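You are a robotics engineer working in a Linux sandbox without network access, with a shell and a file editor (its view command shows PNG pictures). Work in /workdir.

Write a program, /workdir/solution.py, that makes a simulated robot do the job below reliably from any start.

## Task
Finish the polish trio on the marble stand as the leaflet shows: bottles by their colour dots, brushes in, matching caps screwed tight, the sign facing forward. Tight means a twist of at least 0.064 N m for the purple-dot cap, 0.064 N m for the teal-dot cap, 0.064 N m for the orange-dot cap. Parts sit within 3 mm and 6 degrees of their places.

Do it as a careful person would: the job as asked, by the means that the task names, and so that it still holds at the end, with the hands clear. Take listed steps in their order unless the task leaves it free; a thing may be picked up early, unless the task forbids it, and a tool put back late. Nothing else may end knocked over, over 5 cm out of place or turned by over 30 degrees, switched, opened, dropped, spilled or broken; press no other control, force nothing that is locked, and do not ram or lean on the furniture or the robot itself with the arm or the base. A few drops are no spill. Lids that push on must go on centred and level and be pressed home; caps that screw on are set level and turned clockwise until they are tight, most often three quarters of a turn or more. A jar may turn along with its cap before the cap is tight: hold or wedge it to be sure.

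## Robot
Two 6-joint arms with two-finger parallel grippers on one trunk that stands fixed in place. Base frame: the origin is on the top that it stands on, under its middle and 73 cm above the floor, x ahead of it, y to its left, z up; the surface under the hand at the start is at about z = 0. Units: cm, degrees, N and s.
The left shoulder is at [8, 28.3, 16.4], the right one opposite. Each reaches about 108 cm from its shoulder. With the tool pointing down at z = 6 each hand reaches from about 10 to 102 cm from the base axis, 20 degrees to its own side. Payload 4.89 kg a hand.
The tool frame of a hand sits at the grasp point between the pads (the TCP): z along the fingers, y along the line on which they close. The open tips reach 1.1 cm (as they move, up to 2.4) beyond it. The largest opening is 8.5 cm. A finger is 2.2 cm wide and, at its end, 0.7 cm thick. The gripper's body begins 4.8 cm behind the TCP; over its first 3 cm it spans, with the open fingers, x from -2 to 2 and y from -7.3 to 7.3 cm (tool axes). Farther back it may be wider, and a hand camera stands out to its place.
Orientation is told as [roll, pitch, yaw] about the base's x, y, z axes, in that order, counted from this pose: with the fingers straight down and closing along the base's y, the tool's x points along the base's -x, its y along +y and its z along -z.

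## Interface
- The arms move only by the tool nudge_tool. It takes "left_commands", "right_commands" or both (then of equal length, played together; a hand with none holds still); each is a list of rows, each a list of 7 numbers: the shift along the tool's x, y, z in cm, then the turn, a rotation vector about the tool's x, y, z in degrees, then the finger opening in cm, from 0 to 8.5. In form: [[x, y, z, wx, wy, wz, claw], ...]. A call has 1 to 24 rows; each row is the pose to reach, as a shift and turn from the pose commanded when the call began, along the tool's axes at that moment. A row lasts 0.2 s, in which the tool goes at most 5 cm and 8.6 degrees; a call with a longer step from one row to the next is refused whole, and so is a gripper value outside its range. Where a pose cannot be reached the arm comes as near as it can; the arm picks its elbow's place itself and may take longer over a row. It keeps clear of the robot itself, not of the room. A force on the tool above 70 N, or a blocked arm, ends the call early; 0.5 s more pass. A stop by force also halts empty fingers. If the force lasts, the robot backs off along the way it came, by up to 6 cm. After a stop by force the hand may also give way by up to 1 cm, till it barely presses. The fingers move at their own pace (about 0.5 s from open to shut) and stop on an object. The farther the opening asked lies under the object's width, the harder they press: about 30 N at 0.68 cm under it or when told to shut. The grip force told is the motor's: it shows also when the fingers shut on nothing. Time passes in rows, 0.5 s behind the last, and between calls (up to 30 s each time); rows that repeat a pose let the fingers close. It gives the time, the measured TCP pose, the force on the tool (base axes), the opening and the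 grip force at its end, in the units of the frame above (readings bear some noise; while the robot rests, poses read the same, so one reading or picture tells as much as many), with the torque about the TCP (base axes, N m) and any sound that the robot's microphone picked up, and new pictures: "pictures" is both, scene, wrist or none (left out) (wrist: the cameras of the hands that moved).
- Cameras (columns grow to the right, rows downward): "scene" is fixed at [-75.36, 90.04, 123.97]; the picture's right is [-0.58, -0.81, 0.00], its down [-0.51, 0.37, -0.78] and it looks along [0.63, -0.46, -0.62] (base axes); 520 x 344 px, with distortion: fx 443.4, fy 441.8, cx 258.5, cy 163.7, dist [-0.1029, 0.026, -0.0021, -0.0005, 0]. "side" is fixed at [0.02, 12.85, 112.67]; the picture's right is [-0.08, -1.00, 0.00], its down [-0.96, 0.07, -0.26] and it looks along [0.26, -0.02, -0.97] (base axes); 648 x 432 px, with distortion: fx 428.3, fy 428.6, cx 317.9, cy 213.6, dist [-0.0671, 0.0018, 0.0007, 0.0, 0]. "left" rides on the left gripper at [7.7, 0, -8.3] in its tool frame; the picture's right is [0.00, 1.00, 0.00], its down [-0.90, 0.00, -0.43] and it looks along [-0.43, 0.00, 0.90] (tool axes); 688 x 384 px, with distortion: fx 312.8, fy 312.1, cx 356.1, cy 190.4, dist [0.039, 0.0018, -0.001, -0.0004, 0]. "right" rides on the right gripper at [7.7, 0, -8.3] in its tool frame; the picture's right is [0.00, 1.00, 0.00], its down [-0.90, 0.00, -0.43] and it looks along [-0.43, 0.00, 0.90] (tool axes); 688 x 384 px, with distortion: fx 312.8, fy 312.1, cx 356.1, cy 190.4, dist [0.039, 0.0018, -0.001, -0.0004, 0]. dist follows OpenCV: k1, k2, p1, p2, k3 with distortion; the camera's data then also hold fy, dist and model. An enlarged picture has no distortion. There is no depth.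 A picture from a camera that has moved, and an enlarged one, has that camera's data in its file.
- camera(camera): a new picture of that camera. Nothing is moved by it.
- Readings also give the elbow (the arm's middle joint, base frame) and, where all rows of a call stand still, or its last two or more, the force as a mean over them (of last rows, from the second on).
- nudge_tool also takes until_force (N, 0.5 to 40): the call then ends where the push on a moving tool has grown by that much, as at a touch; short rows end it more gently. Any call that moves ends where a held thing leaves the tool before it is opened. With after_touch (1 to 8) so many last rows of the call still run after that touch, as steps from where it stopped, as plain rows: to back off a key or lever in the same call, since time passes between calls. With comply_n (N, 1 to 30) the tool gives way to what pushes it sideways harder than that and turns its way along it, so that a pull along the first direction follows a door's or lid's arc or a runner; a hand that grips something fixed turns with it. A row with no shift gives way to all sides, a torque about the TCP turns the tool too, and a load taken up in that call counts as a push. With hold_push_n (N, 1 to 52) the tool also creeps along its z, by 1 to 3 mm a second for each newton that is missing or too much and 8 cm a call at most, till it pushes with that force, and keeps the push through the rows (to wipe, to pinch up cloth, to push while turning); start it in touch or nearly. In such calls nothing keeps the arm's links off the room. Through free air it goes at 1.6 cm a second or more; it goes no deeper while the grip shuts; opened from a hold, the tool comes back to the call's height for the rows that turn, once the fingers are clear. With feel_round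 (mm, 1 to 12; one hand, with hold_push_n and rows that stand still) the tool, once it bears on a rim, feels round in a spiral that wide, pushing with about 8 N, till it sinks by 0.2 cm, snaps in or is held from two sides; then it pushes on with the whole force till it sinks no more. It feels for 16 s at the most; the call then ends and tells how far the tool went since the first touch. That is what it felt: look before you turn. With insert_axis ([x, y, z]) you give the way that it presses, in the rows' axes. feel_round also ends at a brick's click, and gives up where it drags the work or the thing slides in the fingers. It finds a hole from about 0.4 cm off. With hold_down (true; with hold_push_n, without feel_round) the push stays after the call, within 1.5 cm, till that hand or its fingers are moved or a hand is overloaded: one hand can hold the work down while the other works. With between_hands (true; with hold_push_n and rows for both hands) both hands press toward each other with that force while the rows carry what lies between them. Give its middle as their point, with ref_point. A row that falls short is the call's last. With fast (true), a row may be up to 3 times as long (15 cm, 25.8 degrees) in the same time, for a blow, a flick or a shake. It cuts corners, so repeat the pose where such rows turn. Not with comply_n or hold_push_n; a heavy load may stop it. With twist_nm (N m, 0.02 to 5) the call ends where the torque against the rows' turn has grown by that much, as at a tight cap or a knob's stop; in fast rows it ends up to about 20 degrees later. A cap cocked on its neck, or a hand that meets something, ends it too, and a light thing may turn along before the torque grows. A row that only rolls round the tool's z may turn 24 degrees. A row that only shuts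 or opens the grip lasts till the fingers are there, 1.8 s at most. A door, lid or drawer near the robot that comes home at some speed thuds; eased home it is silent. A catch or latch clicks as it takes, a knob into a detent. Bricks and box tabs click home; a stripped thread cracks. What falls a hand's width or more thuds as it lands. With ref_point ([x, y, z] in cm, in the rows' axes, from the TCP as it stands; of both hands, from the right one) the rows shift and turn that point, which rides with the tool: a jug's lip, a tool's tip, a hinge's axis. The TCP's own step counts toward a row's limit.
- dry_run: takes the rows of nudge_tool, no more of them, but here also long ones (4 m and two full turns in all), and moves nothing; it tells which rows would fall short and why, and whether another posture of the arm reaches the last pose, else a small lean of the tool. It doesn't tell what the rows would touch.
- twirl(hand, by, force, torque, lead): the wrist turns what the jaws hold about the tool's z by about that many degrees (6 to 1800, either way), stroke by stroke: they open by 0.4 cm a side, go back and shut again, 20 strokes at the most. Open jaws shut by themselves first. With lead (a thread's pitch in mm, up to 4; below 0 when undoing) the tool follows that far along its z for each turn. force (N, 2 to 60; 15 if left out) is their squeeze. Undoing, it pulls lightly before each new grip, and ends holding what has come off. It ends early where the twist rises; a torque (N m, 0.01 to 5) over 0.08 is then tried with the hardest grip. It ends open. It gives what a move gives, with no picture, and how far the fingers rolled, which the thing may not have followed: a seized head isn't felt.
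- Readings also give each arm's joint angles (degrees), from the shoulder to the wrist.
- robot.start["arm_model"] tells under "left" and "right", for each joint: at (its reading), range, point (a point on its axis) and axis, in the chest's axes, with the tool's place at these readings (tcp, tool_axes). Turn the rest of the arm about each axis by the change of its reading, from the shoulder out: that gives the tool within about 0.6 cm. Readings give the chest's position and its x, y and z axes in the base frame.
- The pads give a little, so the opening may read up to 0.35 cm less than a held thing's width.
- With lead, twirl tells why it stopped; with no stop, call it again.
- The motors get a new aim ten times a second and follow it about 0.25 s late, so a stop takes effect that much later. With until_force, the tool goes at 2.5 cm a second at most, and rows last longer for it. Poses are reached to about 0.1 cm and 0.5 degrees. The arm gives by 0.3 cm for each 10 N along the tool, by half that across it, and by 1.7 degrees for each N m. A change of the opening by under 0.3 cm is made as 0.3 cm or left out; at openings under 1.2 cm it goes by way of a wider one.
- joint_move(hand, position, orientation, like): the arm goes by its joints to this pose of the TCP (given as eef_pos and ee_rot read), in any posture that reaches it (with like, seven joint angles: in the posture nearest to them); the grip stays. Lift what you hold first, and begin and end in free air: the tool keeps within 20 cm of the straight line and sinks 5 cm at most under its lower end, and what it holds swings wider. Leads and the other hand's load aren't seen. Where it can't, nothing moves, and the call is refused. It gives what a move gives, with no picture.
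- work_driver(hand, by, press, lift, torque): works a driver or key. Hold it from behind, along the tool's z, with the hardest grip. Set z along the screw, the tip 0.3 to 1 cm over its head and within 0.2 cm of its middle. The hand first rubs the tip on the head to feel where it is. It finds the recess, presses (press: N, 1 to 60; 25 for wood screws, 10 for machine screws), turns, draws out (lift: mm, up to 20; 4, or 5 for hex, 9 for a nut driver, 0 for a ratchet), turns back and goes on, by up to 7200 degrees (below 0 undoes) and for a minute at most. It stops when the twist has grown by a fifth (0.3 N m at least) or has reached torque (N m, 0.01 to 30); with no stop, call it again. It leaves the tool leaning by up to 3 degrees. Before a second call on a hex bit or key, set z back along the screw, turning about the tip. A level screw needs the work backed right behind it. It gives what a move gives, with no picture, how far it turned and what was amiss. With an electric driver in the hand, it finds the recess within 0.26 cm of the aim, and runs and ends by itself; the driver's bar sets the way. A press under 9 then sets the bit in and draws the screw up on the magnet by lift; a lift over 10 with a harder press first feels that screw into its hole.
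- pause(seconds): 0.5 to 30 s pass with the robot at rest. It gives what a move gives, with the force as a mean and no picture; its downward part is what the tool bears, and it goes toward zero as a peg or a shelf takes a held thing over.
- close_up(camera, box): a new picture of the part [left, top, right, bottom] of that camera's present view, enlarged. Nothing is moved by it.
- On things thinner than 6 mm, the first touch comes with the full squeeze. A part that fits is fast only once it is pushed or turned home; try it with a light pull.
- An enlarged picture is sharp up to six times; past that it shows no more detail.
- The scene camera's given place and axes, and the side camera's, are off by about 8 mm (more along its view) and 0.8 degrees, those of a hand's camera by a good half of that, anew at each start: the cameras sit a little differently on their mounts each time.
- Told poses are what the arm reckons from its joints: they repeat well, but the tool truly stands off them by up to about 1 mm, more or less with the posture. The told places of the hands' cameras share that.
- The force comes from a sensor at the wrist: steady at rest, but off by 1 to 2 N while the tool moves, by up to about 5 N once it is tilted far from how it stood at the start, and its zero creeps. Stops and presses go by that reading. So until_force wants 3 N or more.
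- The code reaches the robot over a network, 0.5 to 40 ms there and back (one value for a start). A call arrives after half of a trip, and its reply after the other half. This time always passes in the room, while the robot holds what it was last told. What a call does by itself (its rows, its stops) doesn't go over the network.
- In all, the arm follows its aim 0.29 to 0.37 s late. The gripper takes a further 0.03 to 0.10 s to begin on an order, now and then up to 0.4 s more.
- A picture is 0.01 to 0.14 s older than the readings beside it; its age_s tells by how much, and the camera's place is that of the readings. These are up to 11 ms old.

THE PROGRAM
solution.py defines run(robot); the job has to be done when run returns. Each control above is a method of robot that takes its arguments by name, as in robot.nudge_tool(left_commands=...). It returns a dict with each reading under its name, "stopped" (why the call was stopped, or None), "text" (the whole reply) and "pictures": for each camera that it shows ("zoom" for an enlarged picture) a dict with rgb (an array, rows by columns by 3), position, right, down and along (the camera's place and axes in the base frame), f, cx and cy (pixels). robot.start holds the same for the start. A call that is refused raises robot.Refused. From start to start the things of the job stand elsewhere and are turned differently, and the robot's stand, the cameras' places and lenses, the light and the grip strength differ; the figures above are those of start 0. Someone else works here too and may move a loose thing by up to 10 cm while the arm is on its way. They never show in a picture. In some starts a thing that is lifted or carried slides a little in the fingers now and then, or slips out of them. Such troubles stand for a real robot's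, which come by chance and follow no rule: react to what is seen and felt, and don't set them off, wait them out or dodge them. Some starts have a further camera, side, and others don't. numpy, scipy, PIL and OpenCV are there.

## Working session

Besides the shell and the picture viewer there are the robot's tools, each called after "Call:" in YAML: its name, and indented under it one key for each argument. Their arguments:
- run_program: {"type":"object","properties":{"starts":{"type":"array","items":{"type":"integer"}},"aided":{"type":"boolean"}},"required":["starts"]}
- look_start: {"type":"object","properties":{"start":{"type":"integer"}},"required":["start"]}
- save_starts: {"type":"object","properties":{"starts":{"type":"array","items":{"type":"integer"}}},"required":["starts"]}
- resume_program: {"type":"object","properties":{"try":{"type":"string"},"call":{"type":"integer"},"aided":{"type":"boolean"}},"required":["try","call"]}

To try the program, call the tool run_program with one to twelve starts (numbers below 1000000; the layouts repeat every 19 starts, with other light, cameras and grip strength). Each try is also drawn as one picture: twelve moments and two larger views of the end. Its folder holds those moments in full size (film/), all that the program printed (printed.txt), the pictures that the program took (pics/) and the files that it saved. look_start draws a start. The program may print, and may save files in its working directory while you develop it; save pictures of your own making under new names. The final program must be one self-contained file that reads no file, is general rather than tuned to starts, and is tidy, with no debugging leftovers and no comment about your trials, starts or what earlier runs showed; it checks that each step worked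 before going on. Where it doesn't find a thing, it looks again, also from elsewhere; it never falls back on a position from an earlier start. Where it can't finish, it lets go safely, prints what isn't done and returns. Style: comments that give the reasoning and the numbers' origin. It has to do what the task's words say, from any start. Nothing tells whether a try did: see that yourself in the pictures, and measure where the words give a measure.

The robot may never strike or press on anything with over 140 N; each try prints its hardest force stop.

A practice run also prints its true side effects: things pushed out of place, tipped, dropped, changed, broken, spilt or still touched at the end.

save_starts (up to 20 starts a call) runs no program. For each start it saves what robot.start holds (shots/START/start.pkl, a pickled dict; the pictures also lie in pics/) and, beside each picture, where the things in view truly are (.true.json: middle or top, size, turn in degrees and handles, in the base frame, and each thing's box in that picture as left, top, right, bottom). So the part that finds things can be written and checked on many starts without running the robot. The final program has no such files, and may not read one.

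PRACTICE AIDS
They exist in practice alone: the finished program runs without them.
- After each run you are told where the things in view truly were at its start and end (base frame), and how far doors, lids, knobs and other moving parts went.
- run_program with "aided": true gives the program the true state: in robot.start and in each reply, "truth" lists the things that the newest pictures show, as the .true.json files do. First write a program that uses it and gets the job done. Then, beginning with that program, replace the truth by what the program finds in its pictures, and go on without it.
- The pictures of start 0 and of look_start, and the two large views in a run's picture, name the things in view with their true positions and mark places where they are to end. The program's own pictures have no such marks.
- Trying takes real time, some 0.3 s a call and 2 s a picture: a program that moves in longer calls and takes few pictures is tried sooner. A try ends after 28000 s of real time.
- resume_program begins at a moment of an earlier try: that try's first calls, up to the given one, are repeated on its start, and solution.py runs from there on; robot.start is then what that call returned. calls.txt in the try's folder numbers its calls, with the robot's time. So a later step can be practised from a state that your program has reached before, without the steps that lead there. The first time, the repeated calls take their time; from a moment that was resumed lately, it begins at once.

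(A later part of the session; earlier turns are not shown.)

```bash
cd /workdir; diff -u <(cat dev/src_v1clean/*.py) <(cat dev/src/*.py) | head -700
```

```text
--- /dev/fd/63	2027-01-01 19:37:39.179961998 +0000
+++ /dev/fd/62	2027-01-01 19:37:39.179961998 +0000
@@ -30,8 +30,14 @@
 POCKET_X, SLOT_X, FLOOR_Z = -1.0, 2.9, 1.4  # the pockets and the slot are equally deep
 # The brush rack and the sign's holder each stand across one end (+x) of a wooden board.
 BOARD_HALF = np.array([10.0, 7.5, 0.3])
-RACK_X, RACK_HALF, RACK_PITCH, RACK_BRUSH_Z = 5.0, np.array([1.6, 6.8, 2.9]), 4.2, 1.4
-HOLDER_X, HOLDER_HALF = 7.0, np.array([1.6, 6.9, 1.3])
+RACK_X, RACK_PITCH, RACK_BRUSH_Z, HOLDER_X = 5.0, 4.2, 1.4, 7.0
+# Their boxes (middle, half sizes), widened by the 0.2 cm that a board's place may be off.
+RACK = {"rack bar": ([RACK_X, 0, 5.5], [1.6, 6.8, 0.3]),
+        "left leg": ([RACK_X, 6.2, 2.9], [1.6, 0.6, 2.9]),
+        "right leg": ([RACK_X, -6.2, 2.9], [1.6, 0.6, 2.9]),
+        "rack board": ([0, 0, BOARD_HALF[2]], BOARD_HALF)}
+HOLDER = {"holder": ([HOLDER_X, 0, 1.3], [1.6, 6.9, 1.3]),
+          "sign board": ([0, 0, BOARD_HALF[2]], BOARD_HALF)}
 
 
 # ---------------------------------------------------------------------------------------------
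@@ -259,6 +265,7 @@
 MAST_BRACKET = (pose([-2.4, 0, 9.1]), np.array([9.8, 2.8, 1.7]))
 ARM_FEET = balls([[*arm_root(hand)[:2], z] for hand in SIDE for z in (0, 4)], 7.4)
 FEET = np.concatenate([MAST[:1], ARM_FEET])
+LEAFLET_SLOPE = turn(Y, 30)  # the leaflets lean back
 LINK_MARGIN = 1.2  # the links are modelled less exactly than the fingers
 # The robot halts short of its own body: by dry_run, at gaps of 1 to 3.4 cm between these balls.
 SELF_MARGIN, SURE_SELF_MARGIN = 1.3, 3.4
@@ -282,24 +289,27 @@
                       # Until the table has been seen, all that may stand on it is one block, and
                       # the leaflets and the wall are taken to be as near as they can be.
                       "unseen": (pose([54, 0, 0]), np.array([30, 150, 14])),
-                      "leaflets": (pose([75, 0, 0]), np.array([25, 150, 27])),
+                      "leaflet": (pose([75, 0, 0]), np.array([25, 150, 27])),
                       "wall": (pose([0, -73, 0]), np.array([150, 20, 150]))}
         self.clutter = NO_CLUTTER  # a map of the level distance to the nearest clutter
 
     def put_stand(self, stand):
         self.boxes["stand"] = (stand @ pose(Z * STAND_HALF[2]), STAND_HALF)
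 
+    def put_leaflet(self, name, face):
+        """A leaflet is 42 cm wide and stands up to 12 cm to either side of its usual place."""
+        self.boxes[name] = (face @ pose([15, 0, 16]), np.array([15, 40, 16]))
+
     def furnish(self, stand):
         """The stand and the workplace round it, as pictures show it: the leaflets' feet are 13 cm
-        or more behind its middle and they lean back by 30 degrees; the window sill is 38 cm
-        behind it and the wall 60 cm to its right."""
+        or more behind its middle, that of the other job 40 cm or more to its left; the window sill
+        is 38 cm behind it and the wall 60 cm to its right."""
         x, y = stand[:2, 3]
-        slope = pose([x + 13, 0, 0], turn(Y, 30))
         self.put_stand(stand)
-        self.boxes.update(
-            leaflets=(slope @ pose([15, 0, 16]), np.array([15, 150, 16])),
-            window=(pose([x + 58, 0, 0]), np.array([20, 150, 150])),
-            wall=(pose([0, y - 80, 0]), np.array([150, 20, 150])))
+        self.put_leaflet("leaflet", pose([x + 13, y, 0], LEAFLET_SLOPE))
+        self.put_leaflet("other leaflet", pose([x + 13, y + 75, 0], LEAFLET_SLOPE))
+        self.boxes.update(window=(pose([x + 58, 0, 0]), np.array([20, 150, 150])),
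+                          wall=(pose([0, y - 80, 0]), np.array([150, 20, 150])))
 
     def near(self, point, reach, skip=()):
         return [box for name, box in self.boxes.items()
@@ -629,6 +639,7 @@
                 "gaudy": lambda: 12 * np.ptp([red, green, blue], axis=0) - 1,
                 "dark": lambda: -light / 2 - 0.25,
                 "light": lambda: light / 2 + 1,
+                "lines": lambda: 6 * (cv2.GaussianBlur(light, (0, 0), 2) - light),
                 "any": lambda: np.log(rgb + 10),
             }[name]()
             self.layers[name] = (np.minimum(layer, 1) if name in COLOURS else layer).astype("f4")
@@ -744,6 +755,16 @@
     return boards
 
 
+def find_leaflet(views, stand):
+    """The pose of the leaflet's face, good to 1 cm. Only there do its printed lines fall together
+    in all the views."""
+    faces = stand @ pose(np.outer(np.arange(11, 25, 0.5), X)[:, None],
+                         turn(Z, np.arange(-10.5, 11, 1.5)) @ LEAFLET_SLOPE)
+    points = grid([0], np.arange(-25, 25, 0.6), np.arange(1, 25, 0.6))
+    return max(faces.reshape(-1, 4, 4),
+               key=lambda face: np.mean(vote(views, "lines", placed(face, points)) ** 3))
+
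+
 def rack_evidence(views, board):
     """Three white plugs with wood between them, at the end of the board that x points to."""
     row = grid([RACK_X], np.arange(-2, 3) * RACK_PITCH / 2, [6.7])
@@ -1010,6 +1031,11 @@
         """Balls round the part, in the frame of a tool that has this pose on it."""
         return balls(placed(np.linalg.inv(grasp), self.points), LOAD_SLACK)
 
+    def failed_like(self, tool):
+        """How many of the failed grasps lay within about 6 cm and 30 degrees of a tool pose."""
+        return sum(np.exp(-(cm / 6) ** 2 - (degrees / 30) ** 2)
+                   for cm, degrees in (gap(tool, failed) for _, failed in self.failures))
+
     def guesses(self, views, floor):
         """Poses to start a fit from: as expected, standing there, and in all sorts of attitudes
         round the spot nearby at which most of the pictures show the part's surface."""
@@ -1068,7 +1094,11 @@
 
     def stays(self, view):
         """Whether one more picture shows the part where it is believed to be. It is taken from
-        where the hand happens to be, the sign edge on, so less of a match is asked."""
+        where the hand happens to be, the sign edge on, so less of a match is asked. If under 3 cm
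+        of the outline are in sight, only the grip can tell."""
+        in_sight = outline(view, self.at, self.pieces[0], 0.15)
+        if in_sight is None or len(in_sight[0]) < 20:
+            return True
         across_sight = np.vstack([view.camera[:3, :2], np.zeros((3, 2))])
         seen = refine([view], self.pieces, self.at, FINE, across_sight)
         return (gap(seen, self.at)[0] < 0.25
@@ -1089,6 +1119,7 @@
 RELEASE_GAP = 0.5  # between each pad and a part that has been let go
 SKIM = 0.3  # how far a part is raised for a sidestep
 SIDE_GAPS = np.array([0, 0.35, 0.6, 1.0])  # between a pad and the part on the way in
+PAD_HALF, PAD_LENGTH = 1.1, 3.6  # half of the told width, and the length as pictures show it
 # Where the middle of the contact surface may lie, across the pad and behind its tip.
 PAD_OFFSETS = grid(np.arange(-6, 7) * 0.2, [0], -np.arange(-4, 14) * 0.15)
 
@@ -1123,8 +1154,8 @@
     part's frame, and the opening to come in with. None if the fingers have no room."""
     middle, tip = grip.contact.mean(0), tip_reach(grip.width)
     on_pad = (grip.contact - middle) @ axes + PAD_OFFSETS[:, None]
-    share = ((np.abs(on_pad[..., 0]) < 1.0) & (on_pad[..., 2] < -0.05)
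-             & (on_pad[..., 2] > -3.6)).mean(1)
+    share = ((np.abs(on_pad[..., 0]) < PAD_HALF - 0.1) & (on_pad[..., 2] < -0.05)
+             & (on_pad[..., 2] > -PAD_LENGTH)).mean(1)
     grasps = pose(middle - (PAD_OFFSETS + tip * Z) @ axes.T, axes)
     fingers = np.concatenate(finger_bulk(grip.width))
     # At the goal the fingers stay above the table, or above the rim of what the part goes into.
@@ -1200,9 +1231,8 @@
             if found:
                 # Jaws that close on a slope shove the part along the table.
                 slope = abs((part.at[:3, :3] @ axes)[2, 1])
-                tried = sum(np.exp(-(cm / 6) ** 2 - (degrees / 30) ** 2) for cm, degrees in (
-                    gap(part.at @ found[1], tool) for _, tool in part.failures))
-                score = found[0] - leans.sum() / 120 - slope - 0.8 * tried
+                score = (found[0] - leans.sum() / 120 - slope
+                         - 0.8 * part.failed_like(part.at @ found[1]))
                 options.append((Plan(score, goal, None, found[1], grip.width, found[2], sidestep,
                                      None), attitude))
     # An arm reckons a little wrong, so the one that measured the part fits it best.
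@@ -1218,6 +1248,58 @@
     return max(plans, key=lambda plan: plan.score, default=None)
 
 
+def pinches(room, part):
+    """Yields all the ways in which level jaws get a tenth of a part or more between them, at any
+    angle to it: score, the tool's pose, and the opening to come in with."""
+    radius, _, half_height = part.kind.half
+    body = placed(part.at, rings(*[(z, radius, 2 if part.kind.step == ROUND else 8)
+                                   for z in np.linspace(0, 2 * half_height, 12)]))
+    foot = np.r_[part.middle[:2], room.support(part.middle) + SKIM]
+    for axes, aside in itertools.product(across(ROUND, np.arange(-60, 61, 15)),
+                                         np.arange(-2.4, 2.5, 0.4)):
+        tips = foot + aside * np.cross(axes[:, 1], Z) + PAD_HALF * abs(axes[2, 0]) * Z
+        x, y, z = ((body - tips) @ axes).T
+        share = np.mean((np.abs(x) < PAD_HALF) & (z < 0) & (z > -PAD_LENGTH))
+        if share > 0.1:
+            y = y[(np.abs(x) < PAD_HALF + 0.2) & (z < 0.2)]
+            opening = np.ptp(y) + 2 * SIDE_GAPS[1]
+            tool = pose(tips + axes @ [0, (y.min() + y.max()) / 2, -tip_reach(0)], axes)
+            if room.ball_gap(carried(tool, hand_bulk(opening)), [part]) > FINGER_MARGIN:
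+                yield min(share, 0.5) - lean(tool) / 300 - part.failed_like(tool), tool, opening
+
+
+def find_drag(rig, part, hands):
+    """Where no proper grasp is free, as under the rack's bar or at the robot's feet, a pinch still
+    drags a part along the table to more room. The best such plan, or None."""
+    shifts = turn(Z, np.arange(0, 360, 22.5))[:, None, :, 0] * np.arange(0, 6.1, 0.5)[:, None]
+
+    def space(points):
+        return rig.room.space(points + shifts[:, :, None], [part]).min(2)
+
+    def unbroken(good):
+        return np.logical_and.accumulate(good.reshape(shifts.shape[:2]), 1)
+
+    def free(hand, tools, opening):
+        return rig.clearance(hand, inverse(hand, tools), opening, skip=[part]) > FINGER_MARGIN
+
+    sliding = space(placed(part.at, part.points) + SKIM * Z)
+    above = np.minimum(space(part.middle + np.outer(np.arange(1, 9), Z)), 6)
+    gains = ((above - above[0, 0] - 0.1 * np.linalg.norm(shifts, axis=2))
+             * unbroken(sliding >= min(sliding[0, 0], 0)))
+    plans = []
+    for (score, tool, opening), hand in itertools.product(
+            sorted(pinches(rig.room, part), key=lambda pinch: -pinch[0]), hands):
+        if len(plans) < 5 and free(hand, backed(tool, np.linspace(0, APPROACH, 4)), opening).all():
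+            tools = shifted(tool, shifts)
+            gain = gains * unbroken(free(hand, tools, opening)
+                                    & free(hand, backed(tools, RETREAT), opening))
+            shift = shifts.reshape(-1, 3)[gain.argmax()]
+            if gain.max() > 0.3:
+                plans.append(Plan(score + gain.max(), None, hand, np.linalg.inv(part.at) @ tool,
+                                  None, opening, shift, shifted(part.at, shift)))
+    return max(plans, key=lambda plan: plan.score, default=None)
+
+
 def free_places(room, stand, part):
     """Level spots on the table and the boards with room all round for a part (2.6 cm) and the
     fingers (3.5 cm), those near the stand first."""
@@ -1258,6 +1340,7 @@
 # ---------------------------------------------------------------------------------------------
 AIM = 19.0  # degrees from the fingers: what is looked at shows a little above their tips
 CLOSE = 21.0  # cm: about 15 pixels of the camera to a cm, and the fingers stay 10 cm up
+SLANTS = (19, 32, 45)  # degrees from straight above
 # Wide views for the left hand (mirrored for the right): x, y, slant, azimuth, from 46 cm.
 SURVEY = [(27, 22, -6, 0), (27, 2, -6, 0), (13, 4, 4, -80), (20, -15, 14, -90)]
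 
@@ -1340,7 +1423,7 @@
             return False
         return True
 
-    def look(self, hand, target, size, count, distances=(CLOSE,), slants=(19, 32, 45), skip=(),
+    def look(self, hand, target, size, count, distances=(CLOSE,), slants=SLANTS, skip=(),
              facing=None, earlier=()):
         """Up to count pictures of the target from directions that differ from each other and
         from those of earlier views; with facing, only from that side."""
@@ -1361,7 +1444,7 @@
     def best_hand(self, target, skip=()):
         """The hand with the most vantage points; changing hands takes time."""
         return max(SIDE, key=lambda hand: (1.3 if hand == self.rig.active else 1) * len(
-            self.vantage(hand, target, [CLOSE], [19, 32, 45], skip)[0]))
+            self.vantage(hand, target, [CLOSE], SLANTS, skip)[0]))
 
     def survey(self, jitter):
         """Wide views of all of the table, from both hands. They are varied by jitter (cm and
@@ -1412,7 +1495,7 @@
         error. Returns the stand's pose as that arm reckons it."""
         seen, stand = [], None
         for sighting in self.sightings(hand, rough, 25, (25, 25, 25, 34, 25, 34, 25, 30, 28, 32),
-                                       (0, 19, 32, 45)):
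+                                       (0, *SLANTS)):
             seen.append(sighting)
             if len(seen) >= 5:
                 stand, misfit = calibrate(self.eyes[hand], seen)
@@ -1447,7 +1530,8 @@
         self.room.put_stand(self.stands["left"])
 
     def find_fixtures(self, views):
-        """The rack and the holder. At first their brushes and sign tell them apart."""
+        """The leaflet, the rack and the holder. At first the brushes and the sign tell the boards
+        apart."""
         ends = [board @ pose(axes=turn(Z, end)) for board in find_boards(views) for end in (0, 180)]
         if len(ends) < 4:
             raise Setback("the boards were not seen")
@@ -1462,11 +1546,12 @@
             self.rack, self.holder = (min(ends, key=lambda end: np.dot(gap(end, old), [1, 0.1]))
                                       for old in (self.rack, self.holder))
         self.room.boxes.pop("unseen", None)
-        self.room.boxes.update({
-            "rack board": (self.rack @ pose(Z * BOARD_HALF[2]), BOARD_HALF),
-            "sign board": (self.holder @ pose(Z * BOARD_HALF[2]), BOARD_HALF),
-            "rack": (self.rack @ pose([RACK_X, 0, RACK_HALF[2]]), RACK_HALF),
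-            "holder": (self.holder @ pose([HOLDER_X, 0, HOLDER_HALF[2]]), HOLDER_HALF)})
+        for board, boxes in ((self.rack, RACK), (self.holder, HOLDER)):
+            self.room.boxes.update({name: (board @ pose(middle), np.array(half))
+                                    for name, (middle, half) in boxes.items()})
+        self.room.put_leaflet("leaflet", shifted(find_leaflet(views, self.stands["left"]), -X))
+        for view in views:  # a view has no say about what the bar hides from it
+            view.cover(view.open, corners(*self.room.boxes["rack bar"]))
 
     def inspect(self, part, hand=None):
         """Measures a part from close by. If it is not seen, it is forgotten; but the arms keep
@@ -1478,6 +1563,8 @@
         hand = hand or self.best_hand(target, skip)
         if part.kind is SIGN:
             how = dict(size=27, distances=[28], slants=(32, 45), facing=-part.at[:3, 0])
+        elif len(self.vantage(hand, target, [CLOSE], SLANTS, skip)[0]) < 12:  # a cramped spot
+            how = dict(size=15, distances=(CLOSE, 27, 33), slants=(6, *SLANTS, 58))
         else:
             how = dict(size=15)
         views, margin, seen = [], -1, part
@@ -1708,6 +1795,23 @@
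         finally:
             self.scout.note(part)
 
+    def drag(self, part, plan):
+        """The part may turn in such a pinch, so its width tells nothing; a look will."""
+        rig, hand, tool = self.rig, plan.hand, part.at @ plan.grasp
+        rig.take_turn(hand)
+        rig.fingers(hand, plan.opening)
+        rig.travel(hand, backed(tool, APPROACH))
+        stopped = rig.line(hand, tool, GUARDED, until_force=TOUCH)
+        if not stopped:
+            rig.fingers(hand, part.kind.grips[0].width - SQUEEZE)
+            stopped = rig.line(hand, shifted(tool, plan.sidestep), GUARDED, until_force=2 * TOUCH)
+            part.at = shifted(part.at, (rig.tool(hand) - tool)[:3, 3])
+            self.scout.note(part)
+            rig.fingers(hand, plan.opening)
+        rig.line(hand, backed(rig.tool(hand), RETREAT), 1.0)
+        if stopped:
+            raise Setback(f"dragging ended early: {stopped}")
+
     def adjust(self, part, tools, margin, degrees=0):
         """Takes a seated part with the freest of some tool poses, coming in with that margin (cm)
         on either side, turns it about the upright, and lets go."""
@@ -1812,7 +1916,8 @@
         scout.map_clutter(views)
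 
     def plan(self, part, pocket, aim, hands):
-        """How to bring a part to its seat, or to a free place to stand or lie on; else None."""
+        """How to bring a part to its seat, to a free place to stand or lie on, or just out of a
+        tight spot; else None."""
         kind = part.kind
         if aim == "seat":
             off = self.play(pocket)[0] if kind in (BRUSH, CAP) else 0
@@ -1820,10 +1925,12 @@
             frames = {hand: shifted(self.seat(kind, pocket, hand), off) @ turns for hand in SIDE}
             goal = Goal(aim, frames, np.zeros(len(turns)), pose()[None], kind.entry, kind.bare,
                         kind.seat_lean)
-        elif kind in (BOTTLE, CAP):
-            goal = resting_goal(self.rig, self.scout.stands["left"], part, aim)
-        else:
+        elif kind in (BRUSH, SIGN):
             return None
+        elif aim == "drag":
+            return None if part.slotted else find_drag(self.rig, part, hands)
+        else:
+            goal = resting_goal(self.rig, self.scout.stands["left"], part, aim)
         for _ in range(5):
             plan = find_plan(self.rig, part, goal, hands)
             if not plan or aim != "lay down" or self.leads_on(part, pocket, plan.target):
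@@ -1839,12 +1946,12 @@
         return found
 
     def choose(self, kind):
-        """The next move for a kind of part: a part, its pocket and a plan. Whatever can go
-        straight to its seat goes first, which also makes room for the others."""
+        """The next move for a kind of part: a part, its pocket, an aim and a plan. Whatever can
+        go straight to its seat goes first, which also makes room for the others."""
         loose = [part for part in self.scout.known(kind)
                  if not any(self.sits(part, pocket) for pocket in POCKETS)]
         loose.sort(key=lambda part: len(part.failures))
-        for aim, part in itertools.product(("seat", "stand up", "lay down"), loose):
+        for aim, part in itertools.product(("seat", "stand up", "lay down", "drag"), loose):
             for pocket in [pocket for pocket in self.empty(kind) if self.belongs(part, pocket)]:
                 seat = self.seat(kind, pocket)[:3, 3] + Z * kind.half[2]
                 blocked = any(box_distance(seat, *other.box) < 1.5
@@ -1853,15 +1960,15 @@
                     continue
                 plan = self.plan(part, pocket, aim, SIDE)
                 if plan:
-                    return part, pocket, plan
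+                    return part, pocket, aim, plan
                 if aim != "seat":  # the same for every pocket
                     break
         raise Lost(f"no {kind.name} is in reach")
 
     def advance(self, kind):
         """Makes one move, with a close look before it by the same arm and another after it."""
-        part, pocket, plan = self.choose(kind)
-        hand, aim = plan.hand, plan.goal.name
+        part, pocket, aim, plan = self.choose(kind)
+        hand = plan.hand
         if part.hand != hand and not self.scout.inspect(part, hand):
             raise Lost(f"the {part} is no longer where it was")
         if not self.belongs(part, pocket) or self.sits(part, pocket):
@@ -1873,7 +1980,7 @@
             return
         trouble, tool = None, part.at @ plan.grasp
         try:
-            self.handler.move(part, plan)
+            (self.handler.drag if aim == "drag" else self.handler.move)(part, plan)
         except Setback as why:
             trouble = why
         if not self.scout.inspect(part, hand):
```

```bash
cd /workdir; cat dev/src/00_head.py dev/src/05_dims.py dev/src/75_plan.py
```

```text
"""Finishes the polish trio in the leaflet's order: bottles, brushes, caps, then the sign.

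The hands' cameras survey the table and are calibrated on the stand's three dots. Each part is
measured from close by, moved with a grasp that is free both where it is and where it goes, and
measured again. A part that lies is first stood up on a free place. What is left to do always
follows from what was last seen, so a part that has been moved, has slipped or did not go in is
looked for and taken again. One arm works while the other is parked.

Units are cm, degrees and N, and places are in the base frame unless a comment says otherwise.
"""
import copy
import itertools
from collections import namedtuple
from functools import partial

import cv2
import numpy as np
from scipy import ndimage
from scipy.optimize import least_squares
from scipy.spatial.transform import Rotation

# ---------------------------------------------------------------------------------------------
# The things of the job, measured in the robot's pictures (cm). A part's frame has its origin in
# the middle of its underside and z up its axis. The stand's frame lies on the table under its
# middle, x toward its back.
# ---------------------------------------------------------------------------------------------
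COLOURS = ("purple", "teal", "orange")
STAND_HALF = np.array([4.4, 9.5, 1.4])  # boxes are given by their half sizes
DOT_X, DOT_PITCH, DOT_RADIUS = -3.58, 5.6, 0.55  # one dot in front of each pocket
POCKET_X, SLOT_X, FLOOR_Z = -1.0, 2.9, 1.4  # the pockets and the slot are equally deep
# The brush rack and the sign's holder each stand across one end (+x) of a wooden board.
BOARD_HALF = np.array([10.0, 7.5, 0.3])
RACK_X, RACK_PITCH, RACK_BRUSH_Z, HOLDER_X = 5.0, 4.2, 1.4, 7.0
# Their boxes (middle, half sizes), widened by the 0.2 cm that a board's place may be off.
RACK = {"rack bar": ([RACK_X, 0, 5.5], [1.6, 6.8, 0.3]),
        "left leg": ([RACK_X, 6.2, 2.9], [1.6, 0.6, 2.9]),
        "right leg": ([RACK_X, -6.2, 2.9], [1.6, 0.6, 2.9]),
        "rack board": ([0, 0, BOARD_HALF[2]], BOARD_HALF)}
HOLDER = {"holder": ([HOLDER_X, 0, 1.3], [1.6, 6.9, 1.3]),
          "sign board": ([0, 0, BOARD_HALF[2]], BOARD_HALF)}


# ---------------------------------------------------------------------------------------------
# Planning: one grasp that is free both where the part is and where it is to go. Scores only rank
# what is possible; their weights make a few millimetres of room worth a like share of pad contact.
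# ---------------------------------------------------------------------------------------------
# Where a part may go: for each hand a stack of level frames, and a merit for each frame; the
# attitudes that the part may have in them; and entry, bare and lean as for a Kind.
Goal = namedtuple("Goal", "name frames merits attitudes entry bare lean")
Plan = namedtuple("Plan", "score goal hand grasp width opening sidestep target")
MAX_LEAN = 61  # further over, the gripper's body meets the table
FINGER_MARGIN = 0.12  # parts and fixtures are measured to about 1 mm
APPROACH, RETREAT = 7.0, 6.0  # along the fingers: more than they overlap any part
RELEASE_GAP = 0.5  # between each pad and a part that has been let go
SKIM = 0.3  # how far a part is raised for a sidestep
SIDE_GAPS = np.array([0, 0.35, 0.6, 1.0])  # between a pad and the part on the way in
PAD_HALF, PAD_LENGTH = 1.1, 3.6  # half of the told width, and the length as pictures show it
# Where the middle of the contact surface may lie, across the pad and behind its tip.
PAD_OFFSETS = grid(np.arange(-6, 7) * 0.2, [0], -np.arange(-4, 14) * 0.15)


def lift_height(part, at, entry):
    """How far to raise a part from a pose: out of any hole, and above all loose things."""
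    lowest = placed(at, part.points)[:, 2].min()
    return max(entry + 0.5, LOOSE_HEIGHT - lowest) + TRAVEL_MARGIN + LOAD_SLACK


def way_out(room, part):
    """The level sidestep, made SKIM cm up, after which a part can be lifted freely. One that
    lies under the rack's bar would hook the rack; one that sits in a hole has to go straight."""
    if part.slotted:
        return np.zeros(3)
    points = placed(part.at, part.points)

    def space(offsets):
        return room.space(points + offsets[..., None, :], [part])

    ways = turn(Z, np.arange(0, 360, 22.5))[:, :, 0]
    sidesteps = np.vstack([np.zeros(3), *np.multiply.outer([0.5, 1, 1.5, 2, 3], ways)])
    sliding = space(sidesteps[:, None] * np.linspace(0.2, 1, 5)[:, None] + SKIM * Z)
    rubs = (sliding < np.minimum(space(np.zeros(3)), FINGER_MARGIN) - 0.05).any((1, 2))
    rising = space(sidesteps[:, None] + np.outer(np.arange(0.5, 9), Z)).min((1, 2))
    length = np.linalg.norm(sidesteps, axis=1)
    return sidesteps[np.argmax(np.minimum(rising, 0.3) - 0.06 * length - 99 * rubs * length)]


def best_grasp(room, part, grip, axes, attitude, bare):
    """For given tool axes, the best place of the pads on the part: score, the tool's pose in the
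    part's frame, and the opening to come in with. None if the fingers have no room."""
    middle, tip = grip.contact.mean(0), tip_reach(grip.width)
    on_pad = (grip.contact - middle) @ axes + PAD_OFFSETS[:, None]
    share = ((np.abs(on_pad[..., 0]) < PAD_HALF - 0.1) & (on_pad[..., 2] < -0.05)
             & (on_pad[..., 2] > -PAD_LENGTH)).mean(1)
    grasps = pose(middle - (PAD_OFFSETS + tip * Z) @ axes.T, axes)
    fingers = np.concatenate(finger_bulk(grip.width))
    # At the goal the fingers stay above the table, or above the rim of what the part goes into.
    headroom = (carried(attitude @ grasps, fingers) @ [0, 0, 1, -1]).min(1) - bare
    good = (share > 0.25) & (headroom > FINGER_MARGIN)
    if not good.any():
        return None
    share, grasps, headroom = share[good], grasps[good], headroom[good]
    jaws = np.array([carried(part.at @ grasps, np.concatenate(finger_bulk(grip.width + 2 * side)))
                     for side in SIDE_GAPS])
    free = np.minimum.accumulate(room.ball_gap(jaws, [part]))[1:]
    score = (2 * np.minimum(share, 0.55) + 0.3 * share - 0.15 * np.abs(PAD_OFFSETS[good, 0])
             + 1.5 * np.minimum(free, 0.4) + np.minimum(headroom, 0.4)
             + np.minimum(ball_gap(jaws[1:], ARM_FEET) - SURE_SELF_MARGIN, 0)
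             + 0.4 * SIDE_GAPS[1:, None] - 99 * (free < FINGER_MARGIN))
    side, best = np.unravel_index(score.argmax(), score.shape)
    if score[side, best] < 0:
        return None
    return score[side, best], grasps[best], grip.width + 2 * SIDE_GAPS[side + 1]


def complete(rig, part, plan, attitude):
    """Checks a plan's grasp for the whole arm and chooses its target. None if there is none."""
    goal, hand, grasp, width = plan.goal, plan.hand, plan.grasp, plan.width

    def free(tools, opening):
        return rig.clearance(hand, inverse(hand, tools), opening, skip=[part])

    def risk(tools):
        """That the robot halts short of its own body."""
        to_self = rig.gaps(hand, inverse(hand, tools), plan.opening)[1]
        return 0.6 * np.maximum(SURE_SELF_MARGIN - to_self, 0)

    pick, height = part.at @ grasp, lift_height(part, part.at, part.kind.entry)
    lifted = shifted(pick, plan.sidestep + np.outer(np.linspace(SKIM, height, 5), Z))
    least = min(free(backed(pick, np.linspace(0, APPROACH, 6)), plan.opening).min(),
                free(lifted, width).min())
    if least < FINGER_MARGIN:
        return None
    start = inverse(hand, lifted[-1])[0]
    targets, score = goal.frames[hand] @ attitude, goal.merits.copy()
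    tools = targets @ grasp
    hovers = shifted(tools, Z * lift_height(part, targets[0], goal.entry))
    for poses, opening in ((tools, width + 2 * RELEASE_GAP), (hovers, width),
                           (backed(tools, RETREAT), width + 2 * RELEASE_GAP)):
        alive = np.flatnonzero(score > -9)
        room = free(poses[alive], opening)
        score[alive] += np.where(room > FINGER_MARGIN, 0.3 * np.minimum(room, 1.5), -99)
    score[alive] -= risk(tools[alive]) + risk(pick)
    ends = inverse(hand, hovers)
    # Short ways are best, and a wrist with room to roll both ways.
    score -= np.nan_to_num(np.abs(ends - start).max(1) / 400
                           + np.maximum(np.abs(ends[:, 5]) - 90, 0) / 100)
    for best in np.argsort(-score)[:3]:
        if score[best] > -9 and rig.route(hand, start, ends[best], width, part.load(grasp),
                                          [part]) is not None:
            return plan._replace(score=plan.score + score[best] + min(least, 0.5),
                                 target=targets[best])
    return None


def find_plan(rig, part, goal, hands):
    """The best way to bring a part to a goal, or None. It shuns what has failed before."""
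    if not (goal.merits > -9).any():
        return None
    options, sidestep = [], way_out(rig.room, part)
    for grip in part.kind.grips:
        for axes in grip.axes[lean(part.at[:3, :3] @ grip.axes) < MAX_LEAN]:
            attitude = goal.attitudes[lean(goal.attitudes[:, :3, :3] @ axes).argmin()]
            leans = np.array([lean(at[:3, :3] @ axes) for at in (part.at, attitude)])
            found = leans[1] < goal.lean and best_grasp(rig.room, part, grip, axes, attitude,
                                                        goal.bare)
            if found:
                # Jaws that close on a slope shove the part along the table.
                slope = abs((part.at[:3, :3] @ axes)[2, 1])
                score = (found[0] - leans.sum() / 120 - slope
                         - 0.8 * part.failed_like(part.at @ found[1]))
                options.append((Plan(score, goal, None, found[1], grip.width, found[2], sidestep,
                                     None), attitude))
    # An arm reckons a little wrong, so the one that measured the part fits it best.
    favour = {hand: 0.5 * (hand == part.hand) - 0.3 * sum(hand == used for used, _ in part.failures)
              for hand in hands}
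    plans = []
    for option, attitude in sorted(options, key=lambda pair: -pair[0].score):
        plans += filter(None, [
            complete(rig, part, option._replace(hand=hand, score=option.score + favour[hand]),
                     attitude) for hand in hands])
        if len(plans) >= 8 and any(plan.hand == part.hand for plan in plans) or len(plans) >= 16:
            break
    return max(plans, key=lambda plan: plan.score, default=None)


def pinches(room, part):
    """Yields all the ways in which level jaws get a tenth of a part or more between them, at any
    angle to it: score, the tool's pose, and the opening to come in with."""
    radius, _, half_height = part.kind.half
    body = placed(part.at, rings(*[(z, radius, 2 if part.kind.step == ROUND else 8)
                                   for z in np.linspace(0, 2 * half_height, 12)]))
    foot = np.r_[part.middle[:2], room.support(part.middle) + SKIM]
    for axes, aside in itertools.product(across(ROUND, np.arange(-60, 61, 15)),
                                         np.arange(-2.4, 2.5, 0.4)):
        tips = foot + aside * np.cross(axes[:, 1], Z) + PAD_HALF * abs(axes[2, 0]) * Z
        x, y, z = ((body - tips) @ axes).T
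        share = np.mean((np.abs(x) < PAD_HALF) & (z < 0) & (z > -PAD_LENGTH))
        if share > 0.1:
            y = y[(np.abs(x) < PAD_HALF + 0.2) & (z < 0.2)]
            opening = np.ptp(y) + 2 * SIDE_GAPS[1]
            tool = pose(tips + axes @ [0, (y.min() + y.max()) / 2, -tip_reach(0)], axes)
            if room.ball_gap(carried(tool, hand_bulk(opening)), [part]) > FINGER_MARGIN:
                yield min(share, 0.5) - lean(tool) / 300 - part.failed_like(tool), tool, opening


def find_drag(rig, part, hands):
    """Where no proper grasp is free, as under the rack's bar or at the robot's feet, a pinch still
    drags a part along the table to more room. The best such plan, or None."""
    shifts = turn(Z, np.arange(0, 360, 22.5))[:, None, :, 0] * np.arange(0, 6.1, 0.5)[:, None]

    def space(points):
        return rig.room.space(points + shifts[:, :, None], [part]).min(2)

    def unbroken(good):
        return np.logical_and.accumulate(good.reshape(shifts.shape[:2]), 1)

    def free(hand, tools, opening):
        return rig.clearance(hand, inverse(hand, tools), opening, skip=[part]) > FINGER_MARGIN

    sliding = space(placed(part.at, part.points) + SKIM * Z)
    above = np.minimum(space(part.middle + np.outer(np.arange(1, 9), Z)), 6)
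    gains = ((above - above[0, 0] - 0.1 * np.linalg.norm(shifts, axis=2))
             * unbroken(sliding >= min(sliding[0, 0], 0)))
    plans = []
    for (score, tool, opening), hand in itertools.product(
            sorted(pinches(rig.room, part), key=lambda pinch: -pinch[0]), hands):
        if len(plans) < 5 and free(hand, backed(tool, np.linspace(0, APPROACH, 4)), opening).all():
            tools = shifted(tool, shifts)
            gain = gains * unbroken(free(hand, tools, opening)
                                    & free(hand, backed(tools, RETREAT), opening))
            shift = shifts.reshape(-1, 3)[gain.argmax()]
            if gain.max() > 0.3:
                plans.append(Plan(score + gain.max(), None, hand, np.linalg.inv(part.at) @ tool,
                                  None, opening, shift, shifted(part.at, shift)))
    return max(plans, key=lambda plan: plan.score, default=None)


def free_places(room, stand, part):
    """Level spots on the table and the boards with room all round for a part (2.6 cm) and the
    fingers (3.5 cm), those near the stand first."""
    spots = grid(np.arange(10, stand[0, 3] + 8, 2.0), np.arange(-30, 31, 2.0), [0])
    ring = rings((0, 2.6, 2))[::5]
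    floors = np.array([[room.support(point) for point in spot + ring] for spot in spots])
    spots[:, 2] = floors[:, 0]
    space = room.space(spots + Z, [part, "rack board", "sign board"])
    score = np.minimum(space, 7) - np.linalg.norm(spots - stand[:3, 3], axis=1) / 10
    score[(np.ptp(floors, axis=1) > 0) | (spots[:, 2] > 1) | (space < 3.5)] = -99
    chosen = []
    while len(chosen) < 10 and score.max() > -99:
        chosen.append(spots[score.argmax()])
        score[np.linalg.norm(spots - chosen[-1], axis=1) < 4.5] = -99
    return np.reshape(chosen, (-1, 3))


def resting_goal(rig, stand, part, aim):
    """A free place on which to stand a part up or lay it down, for a new grasp."""
    kind, turns = part.kind, turn(Z, np.arange(0, 360, 30))
    frames = pose(free_places(rig.room, stand, part)[:, None], turns).reshape(-1, 4, 4)
    merits = -0.03 * (np.arange(len(frames)) // len(turns))
    attitudes = pose()[None]
    if aim == "lay down":
        attitudes = (pose(Z * kind.half[0], turn(Y, 90) @ turn(Z, np.arange(0, 360, kind.step)))
                     @ pose(-Z * kind.half[2]))
        # Its top then points along the frame's x. To stand it up next, a hand has to come in
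        # slanting from that side, with its camera underneath.
        tools = frames @ pose([2, 0, 3.5], turn(Y, 33) @ turn(Z, 180) @ TOOL_DOWN)
        room = np.max([np.min([rig.clearance(hand, inverse(hand, backed(tools, cm)), 5, skip=[part])
                               for cm in (0, APPROACH)], 0) for hand in SIDE], 0)
        merits += np.where(room > 0.5, np.minimum(room, 1), -99)
    return Goal(aim, dict.fromkeys(SIDE, frames), merits, attitudes, 0, 0, MAX_LEAN)
```

```bash
cd /workdir; cat dev/src/85_handler.py dev/src/90_job.py
```

```text
# ---------------------------------------------------------------------------------------------
# Handling: taking a part, putting it down, screwing a cap on.
# ---------------------------------------------------------------------------------------------
TOUCH = 5.0  # N: the force reading wanders by 1 to 2 N while the tool moves
# Rows in cm. A stop comes 0.35 s late and the arm gives 0.03 cm per N, so creeping ends a touch
# at about 11 N and the guarded pace at about 23 N.
CREEP, GUARDED = 0.1, 0.3
SQUEEZE = 0.7  # cm under the width: the full 30 N
LONGEST_SLIDE = 2.2  # cm: the pads overlap a part by about this much
TWIST = 0.12  # N m: about twice the 0.064 that is asked
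PITCH = 2.0  # mm, of the caps' thread


class Handler:
    """Every move near a thing is guarded by force, and every grip is checked by its width."""

    def __init__(self, scout):
        self.scout, self.rig = scout, scout.rig

    def holds(self, hand, width):
        """Whether the fingers rest on something of that width; the pads give by up to 0.35 cm."""
        return -min(0.35, width / 2) < self.rig.width(hand) - width < 0.2

    def check_hold(self, plan):
        if not self.holds(plan.hand, plan.width):
            raise Setback("it has slipped in the fingers or out of them")

    def let_go(self, hand, width):
        self.rig.fingers(hand, width + 2 * RELEASE_GAP)
        self.rig.load[hand] = EMPTY
        self.rig.line(hand, backed(self.rig.tool(hand), RETREAT), 1.0)

    def clasp(self, hand, tool, width, opening):
        """From APPROACH cm behind a tool pose: goes in and shuts the fingers on something of
        that width. Otherwise it comes out again."""
        rig = self.rig
        try:
            if rig.line(hand, tool, GUARDED, until_force=TOUCH):
                raise Setback("the fingers met something")
            rig.settle(hand, tool)
            rig.fingers(hand, width - SQUEEZE)
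            if not self.holds(hand, width):
                raise Setback(f"the fingers shut to {rig.width(hand)} cm, not {width} cm")
        except Setback:
            rig.fingers(hand, max(opening, rig.width(hand)))
            rig.line(hand, backed(tool, APPROACH), 1.0)
            raise

    def pick(self, part, plan):
        """Takes a last look, as someone may have moved the part meanwhile; grips and lifts it."""
        rig, hand, tool = self.rig, plan.hand, part.at @ plan.grasp
        rig.take_turn(hand)
        rig.fingers(hand, plan.opening)
        rig.travel(hand, backed(tool, APPROACH))
        if not part.stays(self.scout.close_view(hand, part)):
            raise Setback("it is no longer where it was")
        self.clasp(hand, tool, plan.width, plan.opening)
        self.scout.forget(part)
        rig.load[hand] = part.load(plan.grasp)
        if part.kind is CAP and part.at[2, 3] > CAP_TIGHT_Z - 1:
            self.unscrew(part, plan)
        start = rig.tool(hand)
        way = [SKIM * Z, SKIM * Z + plan.sidestep] if plan.sidestep.any() else []
        for shift in way + [plan.sidestep + Z * lift_height(part, part.at, part.kind.entry)]:
            stopped = rig.line(hand, shifted(start, shift), 0.5, until_force=4 * TOUCH)
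            self.check_hold(plan)
            if stopped:
                raise Setback(f"lifting ended early: {stopped}")

    def lower(self, part, plan):
        """Carries the part over its target and down till it rests. Returns how far above the
        planned height the hand then is."""
        rig, hand, tool = self.rig, plan.hand, plan.target @ plan.grasp
        rig.travel(hand, shifted(tool, Z * lift_height(part, plan.target, plan.goal.entry)))
        self.check_hold(plan)
        above = shifted(tool, Z * (plan.goal.entry + 0.8))
        if not rig.line(hand, above, GUARDED, until_force=TOUCH):
            rig.settle(hand, above)
            rig.line(hand, shifted(tool, -0.5 * Z), CREEP, until_force=TOUCH)
        self.check_hold(plan)
        high = rig.tool(hand)[2, 3] - tool[2, 3]
        if plan.goal.entry and high > 0.25:
            # The fits leave about 1 mm of play, so a part may catch on a rim and is then felt in.
            # One that is further in has slid in the fingers or rubs; feeling round with it would
            # drag the stand.
            if high > plan.goal.entry - 0.55 or part.kind is CAP:
                rig.play(hand, np.stack([rig.tool(hand)] * 3), hold_push_n=9, feel_round=3,
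                         insert_axis=(-Z @ tool[:3, :3]).tolist())
            else:
                rig.line(hand, shifted(tool, -0.5 * Z), CREEP, until_force=1.5 * TOUCH)
        return rig.tool(hand)[2, 3] - tool[2, 3]

    def screw(self, cap, plan):
        """Turns a cap that has been set on till the twist rises. That takes about 540 degrees;
        a cap that stops in the first half turn is cocked."""
        rig, hand, tool = self.rig, plan.hand, plan.target @ plan.grasp
        high = rig.tool(hand)[2, 3] - tool[2, 3]
        if high > 0.4:  # it has slid in the fingers: take it deeper again
            rig.fingers(hand, plan.width + 2 * RELEASE_GAP)
            rig.line(hand, shifted(rig.tool(hand), -high * Z), GUARDED, until_force=TOUCH)
        rolled, cap.squared = 0, False
        for _ in range(2):
            stopped = rig.act("twirl", hand=hand, by=720, force=20, torque=TWIST, lead=PITCH)
            rolled += rig.state["fingers rolled"]
            if stopped:
                cap.tight = "torque asked" in stopped and rolled > 180
                break
        if cap.tight:
            cap.at = shifted(cap.at, Z * (CAP_TIGHT_Z - CAP.seat[2]))

    def unscrew(self, cap, plan):
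        """Frees a cap that went on badly, so that its bottle does not come up with it."""
        cap.tight = False
        self.rig.act("twirl", hand=plan.hand, by=-720, force=30, torque=2 * TWIST, lead=-PITCH)
        self.rig.fingers(plan.hand, plan.width - SQUEEZE)

    def put(self, part, plan):
        """The hand ends high if the part has slid in the fingers, but also if it stands on a rim.
        So it is only let go where it has to be inside its hole, by 0.4 cm or more."""
        high = self.lower(part, plan)
        if high > min(LONGEST_SLIDE, plan.goal.entry - 0.4 if plan.goal.entry else np.inf):
            raise Setback(f"it came to rest {high:.1f} cm too high")
        part.at = plan.target
        if part.kind is CAP and plan.goal.name == "seat":
            self.screw(part, plan)
        self.let_go(plan.hand, plan.width)

    def put_back(self, part, plan):
        """After a setback: sets the part down where it came from, if it is still held."""
        rig, hand = self.rig, plan.hand
        try:
            self.check_hold(plan)
            rig.line(hand, shifted(rig.tool(hand), Z * max(0, 18 - rig.tool(hand)[2, 3])), 0.5,
                     until_force=4 * TOUCH)
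            self.lower(part, plan._replace(
                target=shifted(part.at, plan.sidestep),
                goal=plan.goal._replace(entry=part.kind.entry if part.slotted else 0)))
        except Setback:
            if rig.width(hand) > rig.asked[hand] + 0.15:  # nothing is let go in mid-air
                rig.line(hand, shifted(rig.tool(hand), -rig.tool(hand)[2, 3] * Z), GUARDED,
                         until_force=TOUCH)
        self.let_go(hand, max(plan.width, rig.width(hand)))

    def move(self, part, plan):
        """Afterwards the part's pose tells where to look for it, whatever has happened."""
        try:
            self.pick(part, plan)
            self.put(part, plan)
        except Setback:
            if len(self.rig.load[plan.hand]):
                self.put_back(part, plan)
            raise
        finally:
            self.scout.note(part)

    def drag(self, part, plan):
        """The part may turn in such a pinch, so its width tells nothing; a look will."""
        rig, hand, tool = self.rig, plan.hand, part.at @ plan.grasp
        rig.take_turn(hand)
        rig.fingers(hand, plan.opening)
        rig.travel(hand, backed(tool, APPROACH))
        stopped = rig.line(hand, tool, GUARDED, until_force=TOUCH)
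        if not stopped:
            rig.fingers(hand, part.kind.grips[0].width - SQUEEZE)
            stopped = rig.line(hand, shifted(tool, plan.sidestep), GUARDED, until_force=2 * TOUCH)
            part.at = shifted(part.at, (rig.tool(hand) - tool)[:3, 3])
            self.scout.note(part)
            rig.fingers(hand, plan.opening)
        rig.line(hand, backed(rig.tool(hand), RETREAT), 1.0)
        if stopped:
            raise Setback(f"dragging ended early: {stopped}")

    def adjust(self, part, tools, margin, degrees=0):
        """Takes a seated part with the freest of some tool poses, coming in with that margin (cm)
        on either side, turns it about the upright, and lets go."""
        rig, hand, width = self.rig, part.hand, part.kind.grips[0].width
        tool = tools[rig.clearance(hand, inverse(hand, backed(tools, APPROACH)), OPEN).argmax()]
        rig.take_turn(hand)
        rig.fingers(hand, width + 2 * margin)
        rig.travel(hand, backed(tool, APPROACH))
        self.clasp(hand, tool, width, width + 2 * margin)
        rig.line(hand, pose(tool[:3, 3], turn(Z, degrees) @ tool[:3, :3]))
        self.let_go(hand, width)

    def square(self, bottle, degrees):
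        """Turns a capped bottle in its pocket. It is held by its body, front and back, as turning
        it back by the cap could loosen that. The tips stay 1 cm above the pocket's rim."""
        tools = bottle.at @ pose(Z * (2.4 + tip_reach(BOTTLE.grips[0].width)), across(90, [0]))
        self.adjust(bottle, tools[np.abs(tools[:, 0, 1]) > 0.7], 0.8, degrees)

    def raise_sign(self, sign, seat):
        """Jaws that shut over the middle of the slot stand a leaning sign upright. They come in
        wider than the 1 cm by which its top leans, and stay 1 cm above the caps."""
        grip = SIGN.grips[0]
        self.adjust(sign, seat @ pose(Z * (9.0 + tip_reach(grip.width)), grip.axes), 1.3)


# ---------------------------------------------------------------------------------------------
# The job. Pockets are numbered -1, 0, 1 from the robot's right to its left.
# ---------------------------------------------------------------------------------------------
# A part needs three moves at the most: turned, stood up, put in. After four tries without
# progress what is known of the table is in doubt; after sixteen the job is given up.
DOUBT, PATIENCE = 4, 16
POCKETS = (0, -1, 1)


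class Job:
    """Decides what to do next from what was last seen."""

    def __init__(self, robot):
        self.room = Room()
        self.rig = Rig(robot, self.room)
        self.scout = Scout(self.rig)
        self.handler = Handler(self.scout)

    def seat(self, kind, pocket, hand="left"):
        return self.scout.stands[hand] @ pose(kind.seat + Y * DOT_PITCH * pocket)

    def belongs(self, part, pocket):
        return part.colour in (None, self.scout.dots[pocket + 1])

    def offset(self, part, pocket):
        """From where a part's middle belongs to where it was last seen, in the stand's axes."""
        seat = self.seat(part.kind, pocket, part.hand)
        sunk = CAP.seat[2] - CAP_TIGHT_Z if part.kind is CAP else 0
        return (part.middle - seat[:3, 3]) @ seat[:3, :3] - Z * (part.kind.half[2] - sunk)

    def sits(self, part, pocket):
        """Whether a part was last seen in its place. Pocket, neck and thread allow under 1 mm of
        play, and a part that is not home is off by several. The sign may lean in its slot."""
        if not (part.hand and self.belongs(part, pocket) and part.tight == (part.kind is CAP)):
            return False
        off = self.offset(part, pocket)
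        if part.kind is SIGN:
            return (np.all(np.abs(off) < [0.8, 0.3, 0.3])
                    and gap(part.at, self.seat(SIGN, pocket))[1] < 10)
        return np.hypot(*off[:2]) < 0.45 and -0.6 < off[2] < 0.3 and tilt(part.at) < 6

    def seated(self, kind, pocket):
        return next((part for part in self.scout.known(kind) if self.sits(part, pocket)), None)

    def empty(self, kind):
        return [pocket for pocket in POCKETS[:kind.count] if not self.seated(kind, pocket)]

    def play(self, pocket):
        """How far (cm, level) and by how many degrees a bottle stands off its pocket's middle."""
        bottle = self.seated(BOTTLE, pocket)
        seat = self.seat(BOTTLE, pocket, bottle.hand)
        return ((bottle.at - seat)[:3, 3] * [1, 1, 0],
                (heading(bottle.at[:3, 0]) - heading(seat[:3, 0]) + 45) % 90 - 45)

    def explore(self):
        """Finds everything. What is known already is checked, unless it is screwed shut."""
        scout, doubted = self.scout, list(self.scout.parts)
        for attempt in range(3):
            views = scout.survey(jitter=3 if attempt or doubted else 0)
            try:
                scout.find_stand(views)
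                scout.find_fixtures(views)
                break
            except Setback as why:
                print("Looking again:", why)
        if scout.rack is None:
            raise Setback("the stand or the boards were not found")
        self.room.clutter = NO_CLUTTER
        for part in sorted(doubted, key=lambda part: part.kind is not CAP):
            if not (part.tight or scout.capped(part)):
                scout.inspect(part)
        for kind, homes in ((SIGN, sign_homes(scout.holder)), (BOTTLE, []), (CAP, []),
                            (BRUSH, brush_homes(scout.rack))):
            seats = [self.seat(kind, pocket) for pocket in self.empty(kind)
                     if doubted and (kind is SIGN or self.seated(BOTTLE, pocket))]
            scout.search(kind, views, homes + seats)
        scout.map_clutter(views)

    def plan(self, part, pocket, aim, hands):
        """How to bring a part to its seat, to a free place to stand or lie on, or just out of a
        tight spot; else None."""
        kind = part.kind
        if aim == "seat":
            off = self.play(pocket)[0] if kind in (BRUSH, CAP) else 0
            turns = pose(axes=turn(Z, np.arange(0, 360, kind.step)))
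            frames = {hand: shifted(self.seat(kind, pocket, hand), off) @ turns for hand in SIDE}
            goal = Goal(aim, frames, np.zeros(len(turns)), pose()[None], kind.entry, kind.bare,
                        kind.seat_lean)
        elif kind in (BRUSH, SIGN):
            return None
        elif aim == "drag":
            return None if part.slotted else find_drag(self.rig, part, hands)
        else:
            goal = resting_goal(self.rig, self.scout.stands["left"], part, aim)
        for _ in range(5):
            plan = find_plan(self.rig, part, goal, hands)
            if not plan or aim != "lay down" or self.leads_on(part, pocket, plan.target):
                return plan
            goal.merits[gap(goal.frames[plan.hand], plan.target)[0] < sum(kind.half[1:])] = -99
        return None

    def leads_on(self, part, pocket, target):
        """Whether a part could be brought upright once it lies at the target."""
        at, part.at = part.at, target
        found = any(self.plan(part, pocket, aim, SIDE) for aim in ("stand up", "seat"))
        part.at = at
        return found

    def choose(self, kind):
        """The next move for a kind of part: a part, its pocket, an aim and a plan. Whatever can
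        go straight to its seat goes first, which also makes room for the others."""
        loose = [part for part in self.scout.known(kind)
                 if not any(self.sits(part, pocket) for pocket in POCKETS)]
        loose.sort(key=lambda part: len(part.failures))
        for aim, part in itertools.product(("seat", "stand up", "lay down", "drag"), loose):
            for pocket in [pocket for pocket in self.empty(kind) if self.belongs(part, pocket)]:
                seat = self.seat(kind, pocket)[:3, 3] + Z * kind.half[2]
                blocked = any(box_distance(seat, *other.box) < 1.5
                              for other in loose if other is not part)
                if aim == "seat" and (blocked or kind is CAP and part.colour is None):
                    continue
                plan = self.plan(part, pocket, aim, SIDE)
                if plan:
                    return part, pocket, aim, plan
                if aim != "seat":  # the same for every pocket
                    break
        raise Lost(f"no {kind.name} is in reach")

    def advance(self, kind):
        """Makes one move, with a close look before it by the same arm and another after it."""
        part, pocket, aim, plan = self.choose(kind)
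        hand = plan.hand
        if part.hand != hand and not self.scout.inspect(part, hand):
            raise Lost(f"the {part} is no longer where it was")
        if not self.belongs(part, pocket) or self.sits(part, pocket):
            return
        if aim == "seat":
            self.scout.follow_stand(hand)
        plan = self.plan(part, pocket, aim, [hand])
        if not plan:
            return
        trouble, tool = None, part.at @ plan.grasp
        try:
            (self.handler.drag if aim == "drag" else self.handler.move)(part, plan)
        except Setback as why:
            trouble = why
        if not self.scout.inspect(part, hand):
            raise Lost(f"the {part} is gone: {trouble or 'it is not where it was put'}")
        if aim == "seat" and not self.sits(part, pocket):
            trouble = trouble or "it does not sit in its place"
        if trouble:
            part.failures.append((hand, tool))
            raise Setback(f"the {part}: {trouble}")

    def straighten(self, pocket):
        """Screwing turns a bottle by 5 to 8 degrees in its pocket, and the task allows 6. Its
        angle is measured to about 1 degree, and to 3 at worst."""
        bottle, cap = self.seated(BOTTLE, pocket), self.seated(CAP, pocket)
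        self.scout.measure_turn(bottle)
        degrees = self.play(pocket)[1]
        cap.squared = abs(degrees) < 2
        if not cap.squared:
            self.handler.square(bottle, -degrees)

    def raise_sign(self):
        """The slot lets the sign lean by 5 degrees, which puts its middle 5 mm off. It can stand
        on its edge, though."""
        sign = self.seated(SIGN, 0)
        self.scout.follow_stand(sign.hand)
        self.handler.raise_sign(sign, self.seat(SIGN, 0, sign.hand))
        if not self.scout.inspect(sign, sign.hand):
            raise Lost("the sign is gone")

    def open_steps(self):
        """What is left to do, in the leaflet's order: (in words, how to get on with it)."""
        names = {pocket: f"the {self.scout.dots[pocket + 1]} bottle" for pocket in POCKETS}
        steps = [(f"the {kind.name} for {names[pocket]}" if kind is not BOTTLE else names[pocket],
                  partial(self.advance, kind))
                 for kind in (BOTTLE, BRUSH, CAP) for pocket in self.empty(kind)]
        # The sign would be in the way of the fingers, so the bottles are straightened before it.
        for pocket in POCKETS:
            cap = self.seated(CAP, pocket)
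            if not (cap and cap.squared):
                steps.append((f"straightening {names[pocket]}", partial(self.straighten, pocket)))
        sign = self.seated(SIGN, 0)
        if not sign:
            steps.append(("the sign", partial(self.advance, SIGN)))
        if not sign or abs(self.offset(sign, 0)[0]) > 0.2:  # two thirds of the task's 3 mm
            steps.append(("standing the sign upright", self.raise_sign))
        return steps

    def work(self):
        self.rig.rise()
        self.explore()
        fewest, tries = len(self.open_steps()), 0
        while self.open_steps() and tries < PATIENCE:
            lost = False
            try:
                self.open_steps()[0][1]()
            except Setback as why:
                print("Trying again:", why)
                lost = isinstance(why, Lost)
            tries += 1
            if len(self.open_steps()) < fewest:
                fewest, tries = len(self.open_steps()), 0
            elif lost or tries % DOUBT == 0:
                self.explore()
                tries += 1


def run(robot):
    job = Job(robot)
    for stage in (job.work, job.rig.park):  # the hands are empty after every step
        try:
            stage()
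        except Setback as why:
            print("Stopping:", why)
    undone = [words for words, _ in job.open_steps()] if job.scout.stands else ["the whole job"]
    print("Not done: " + "; ".join(undone) if undone else "The polish trio is finished.")
```

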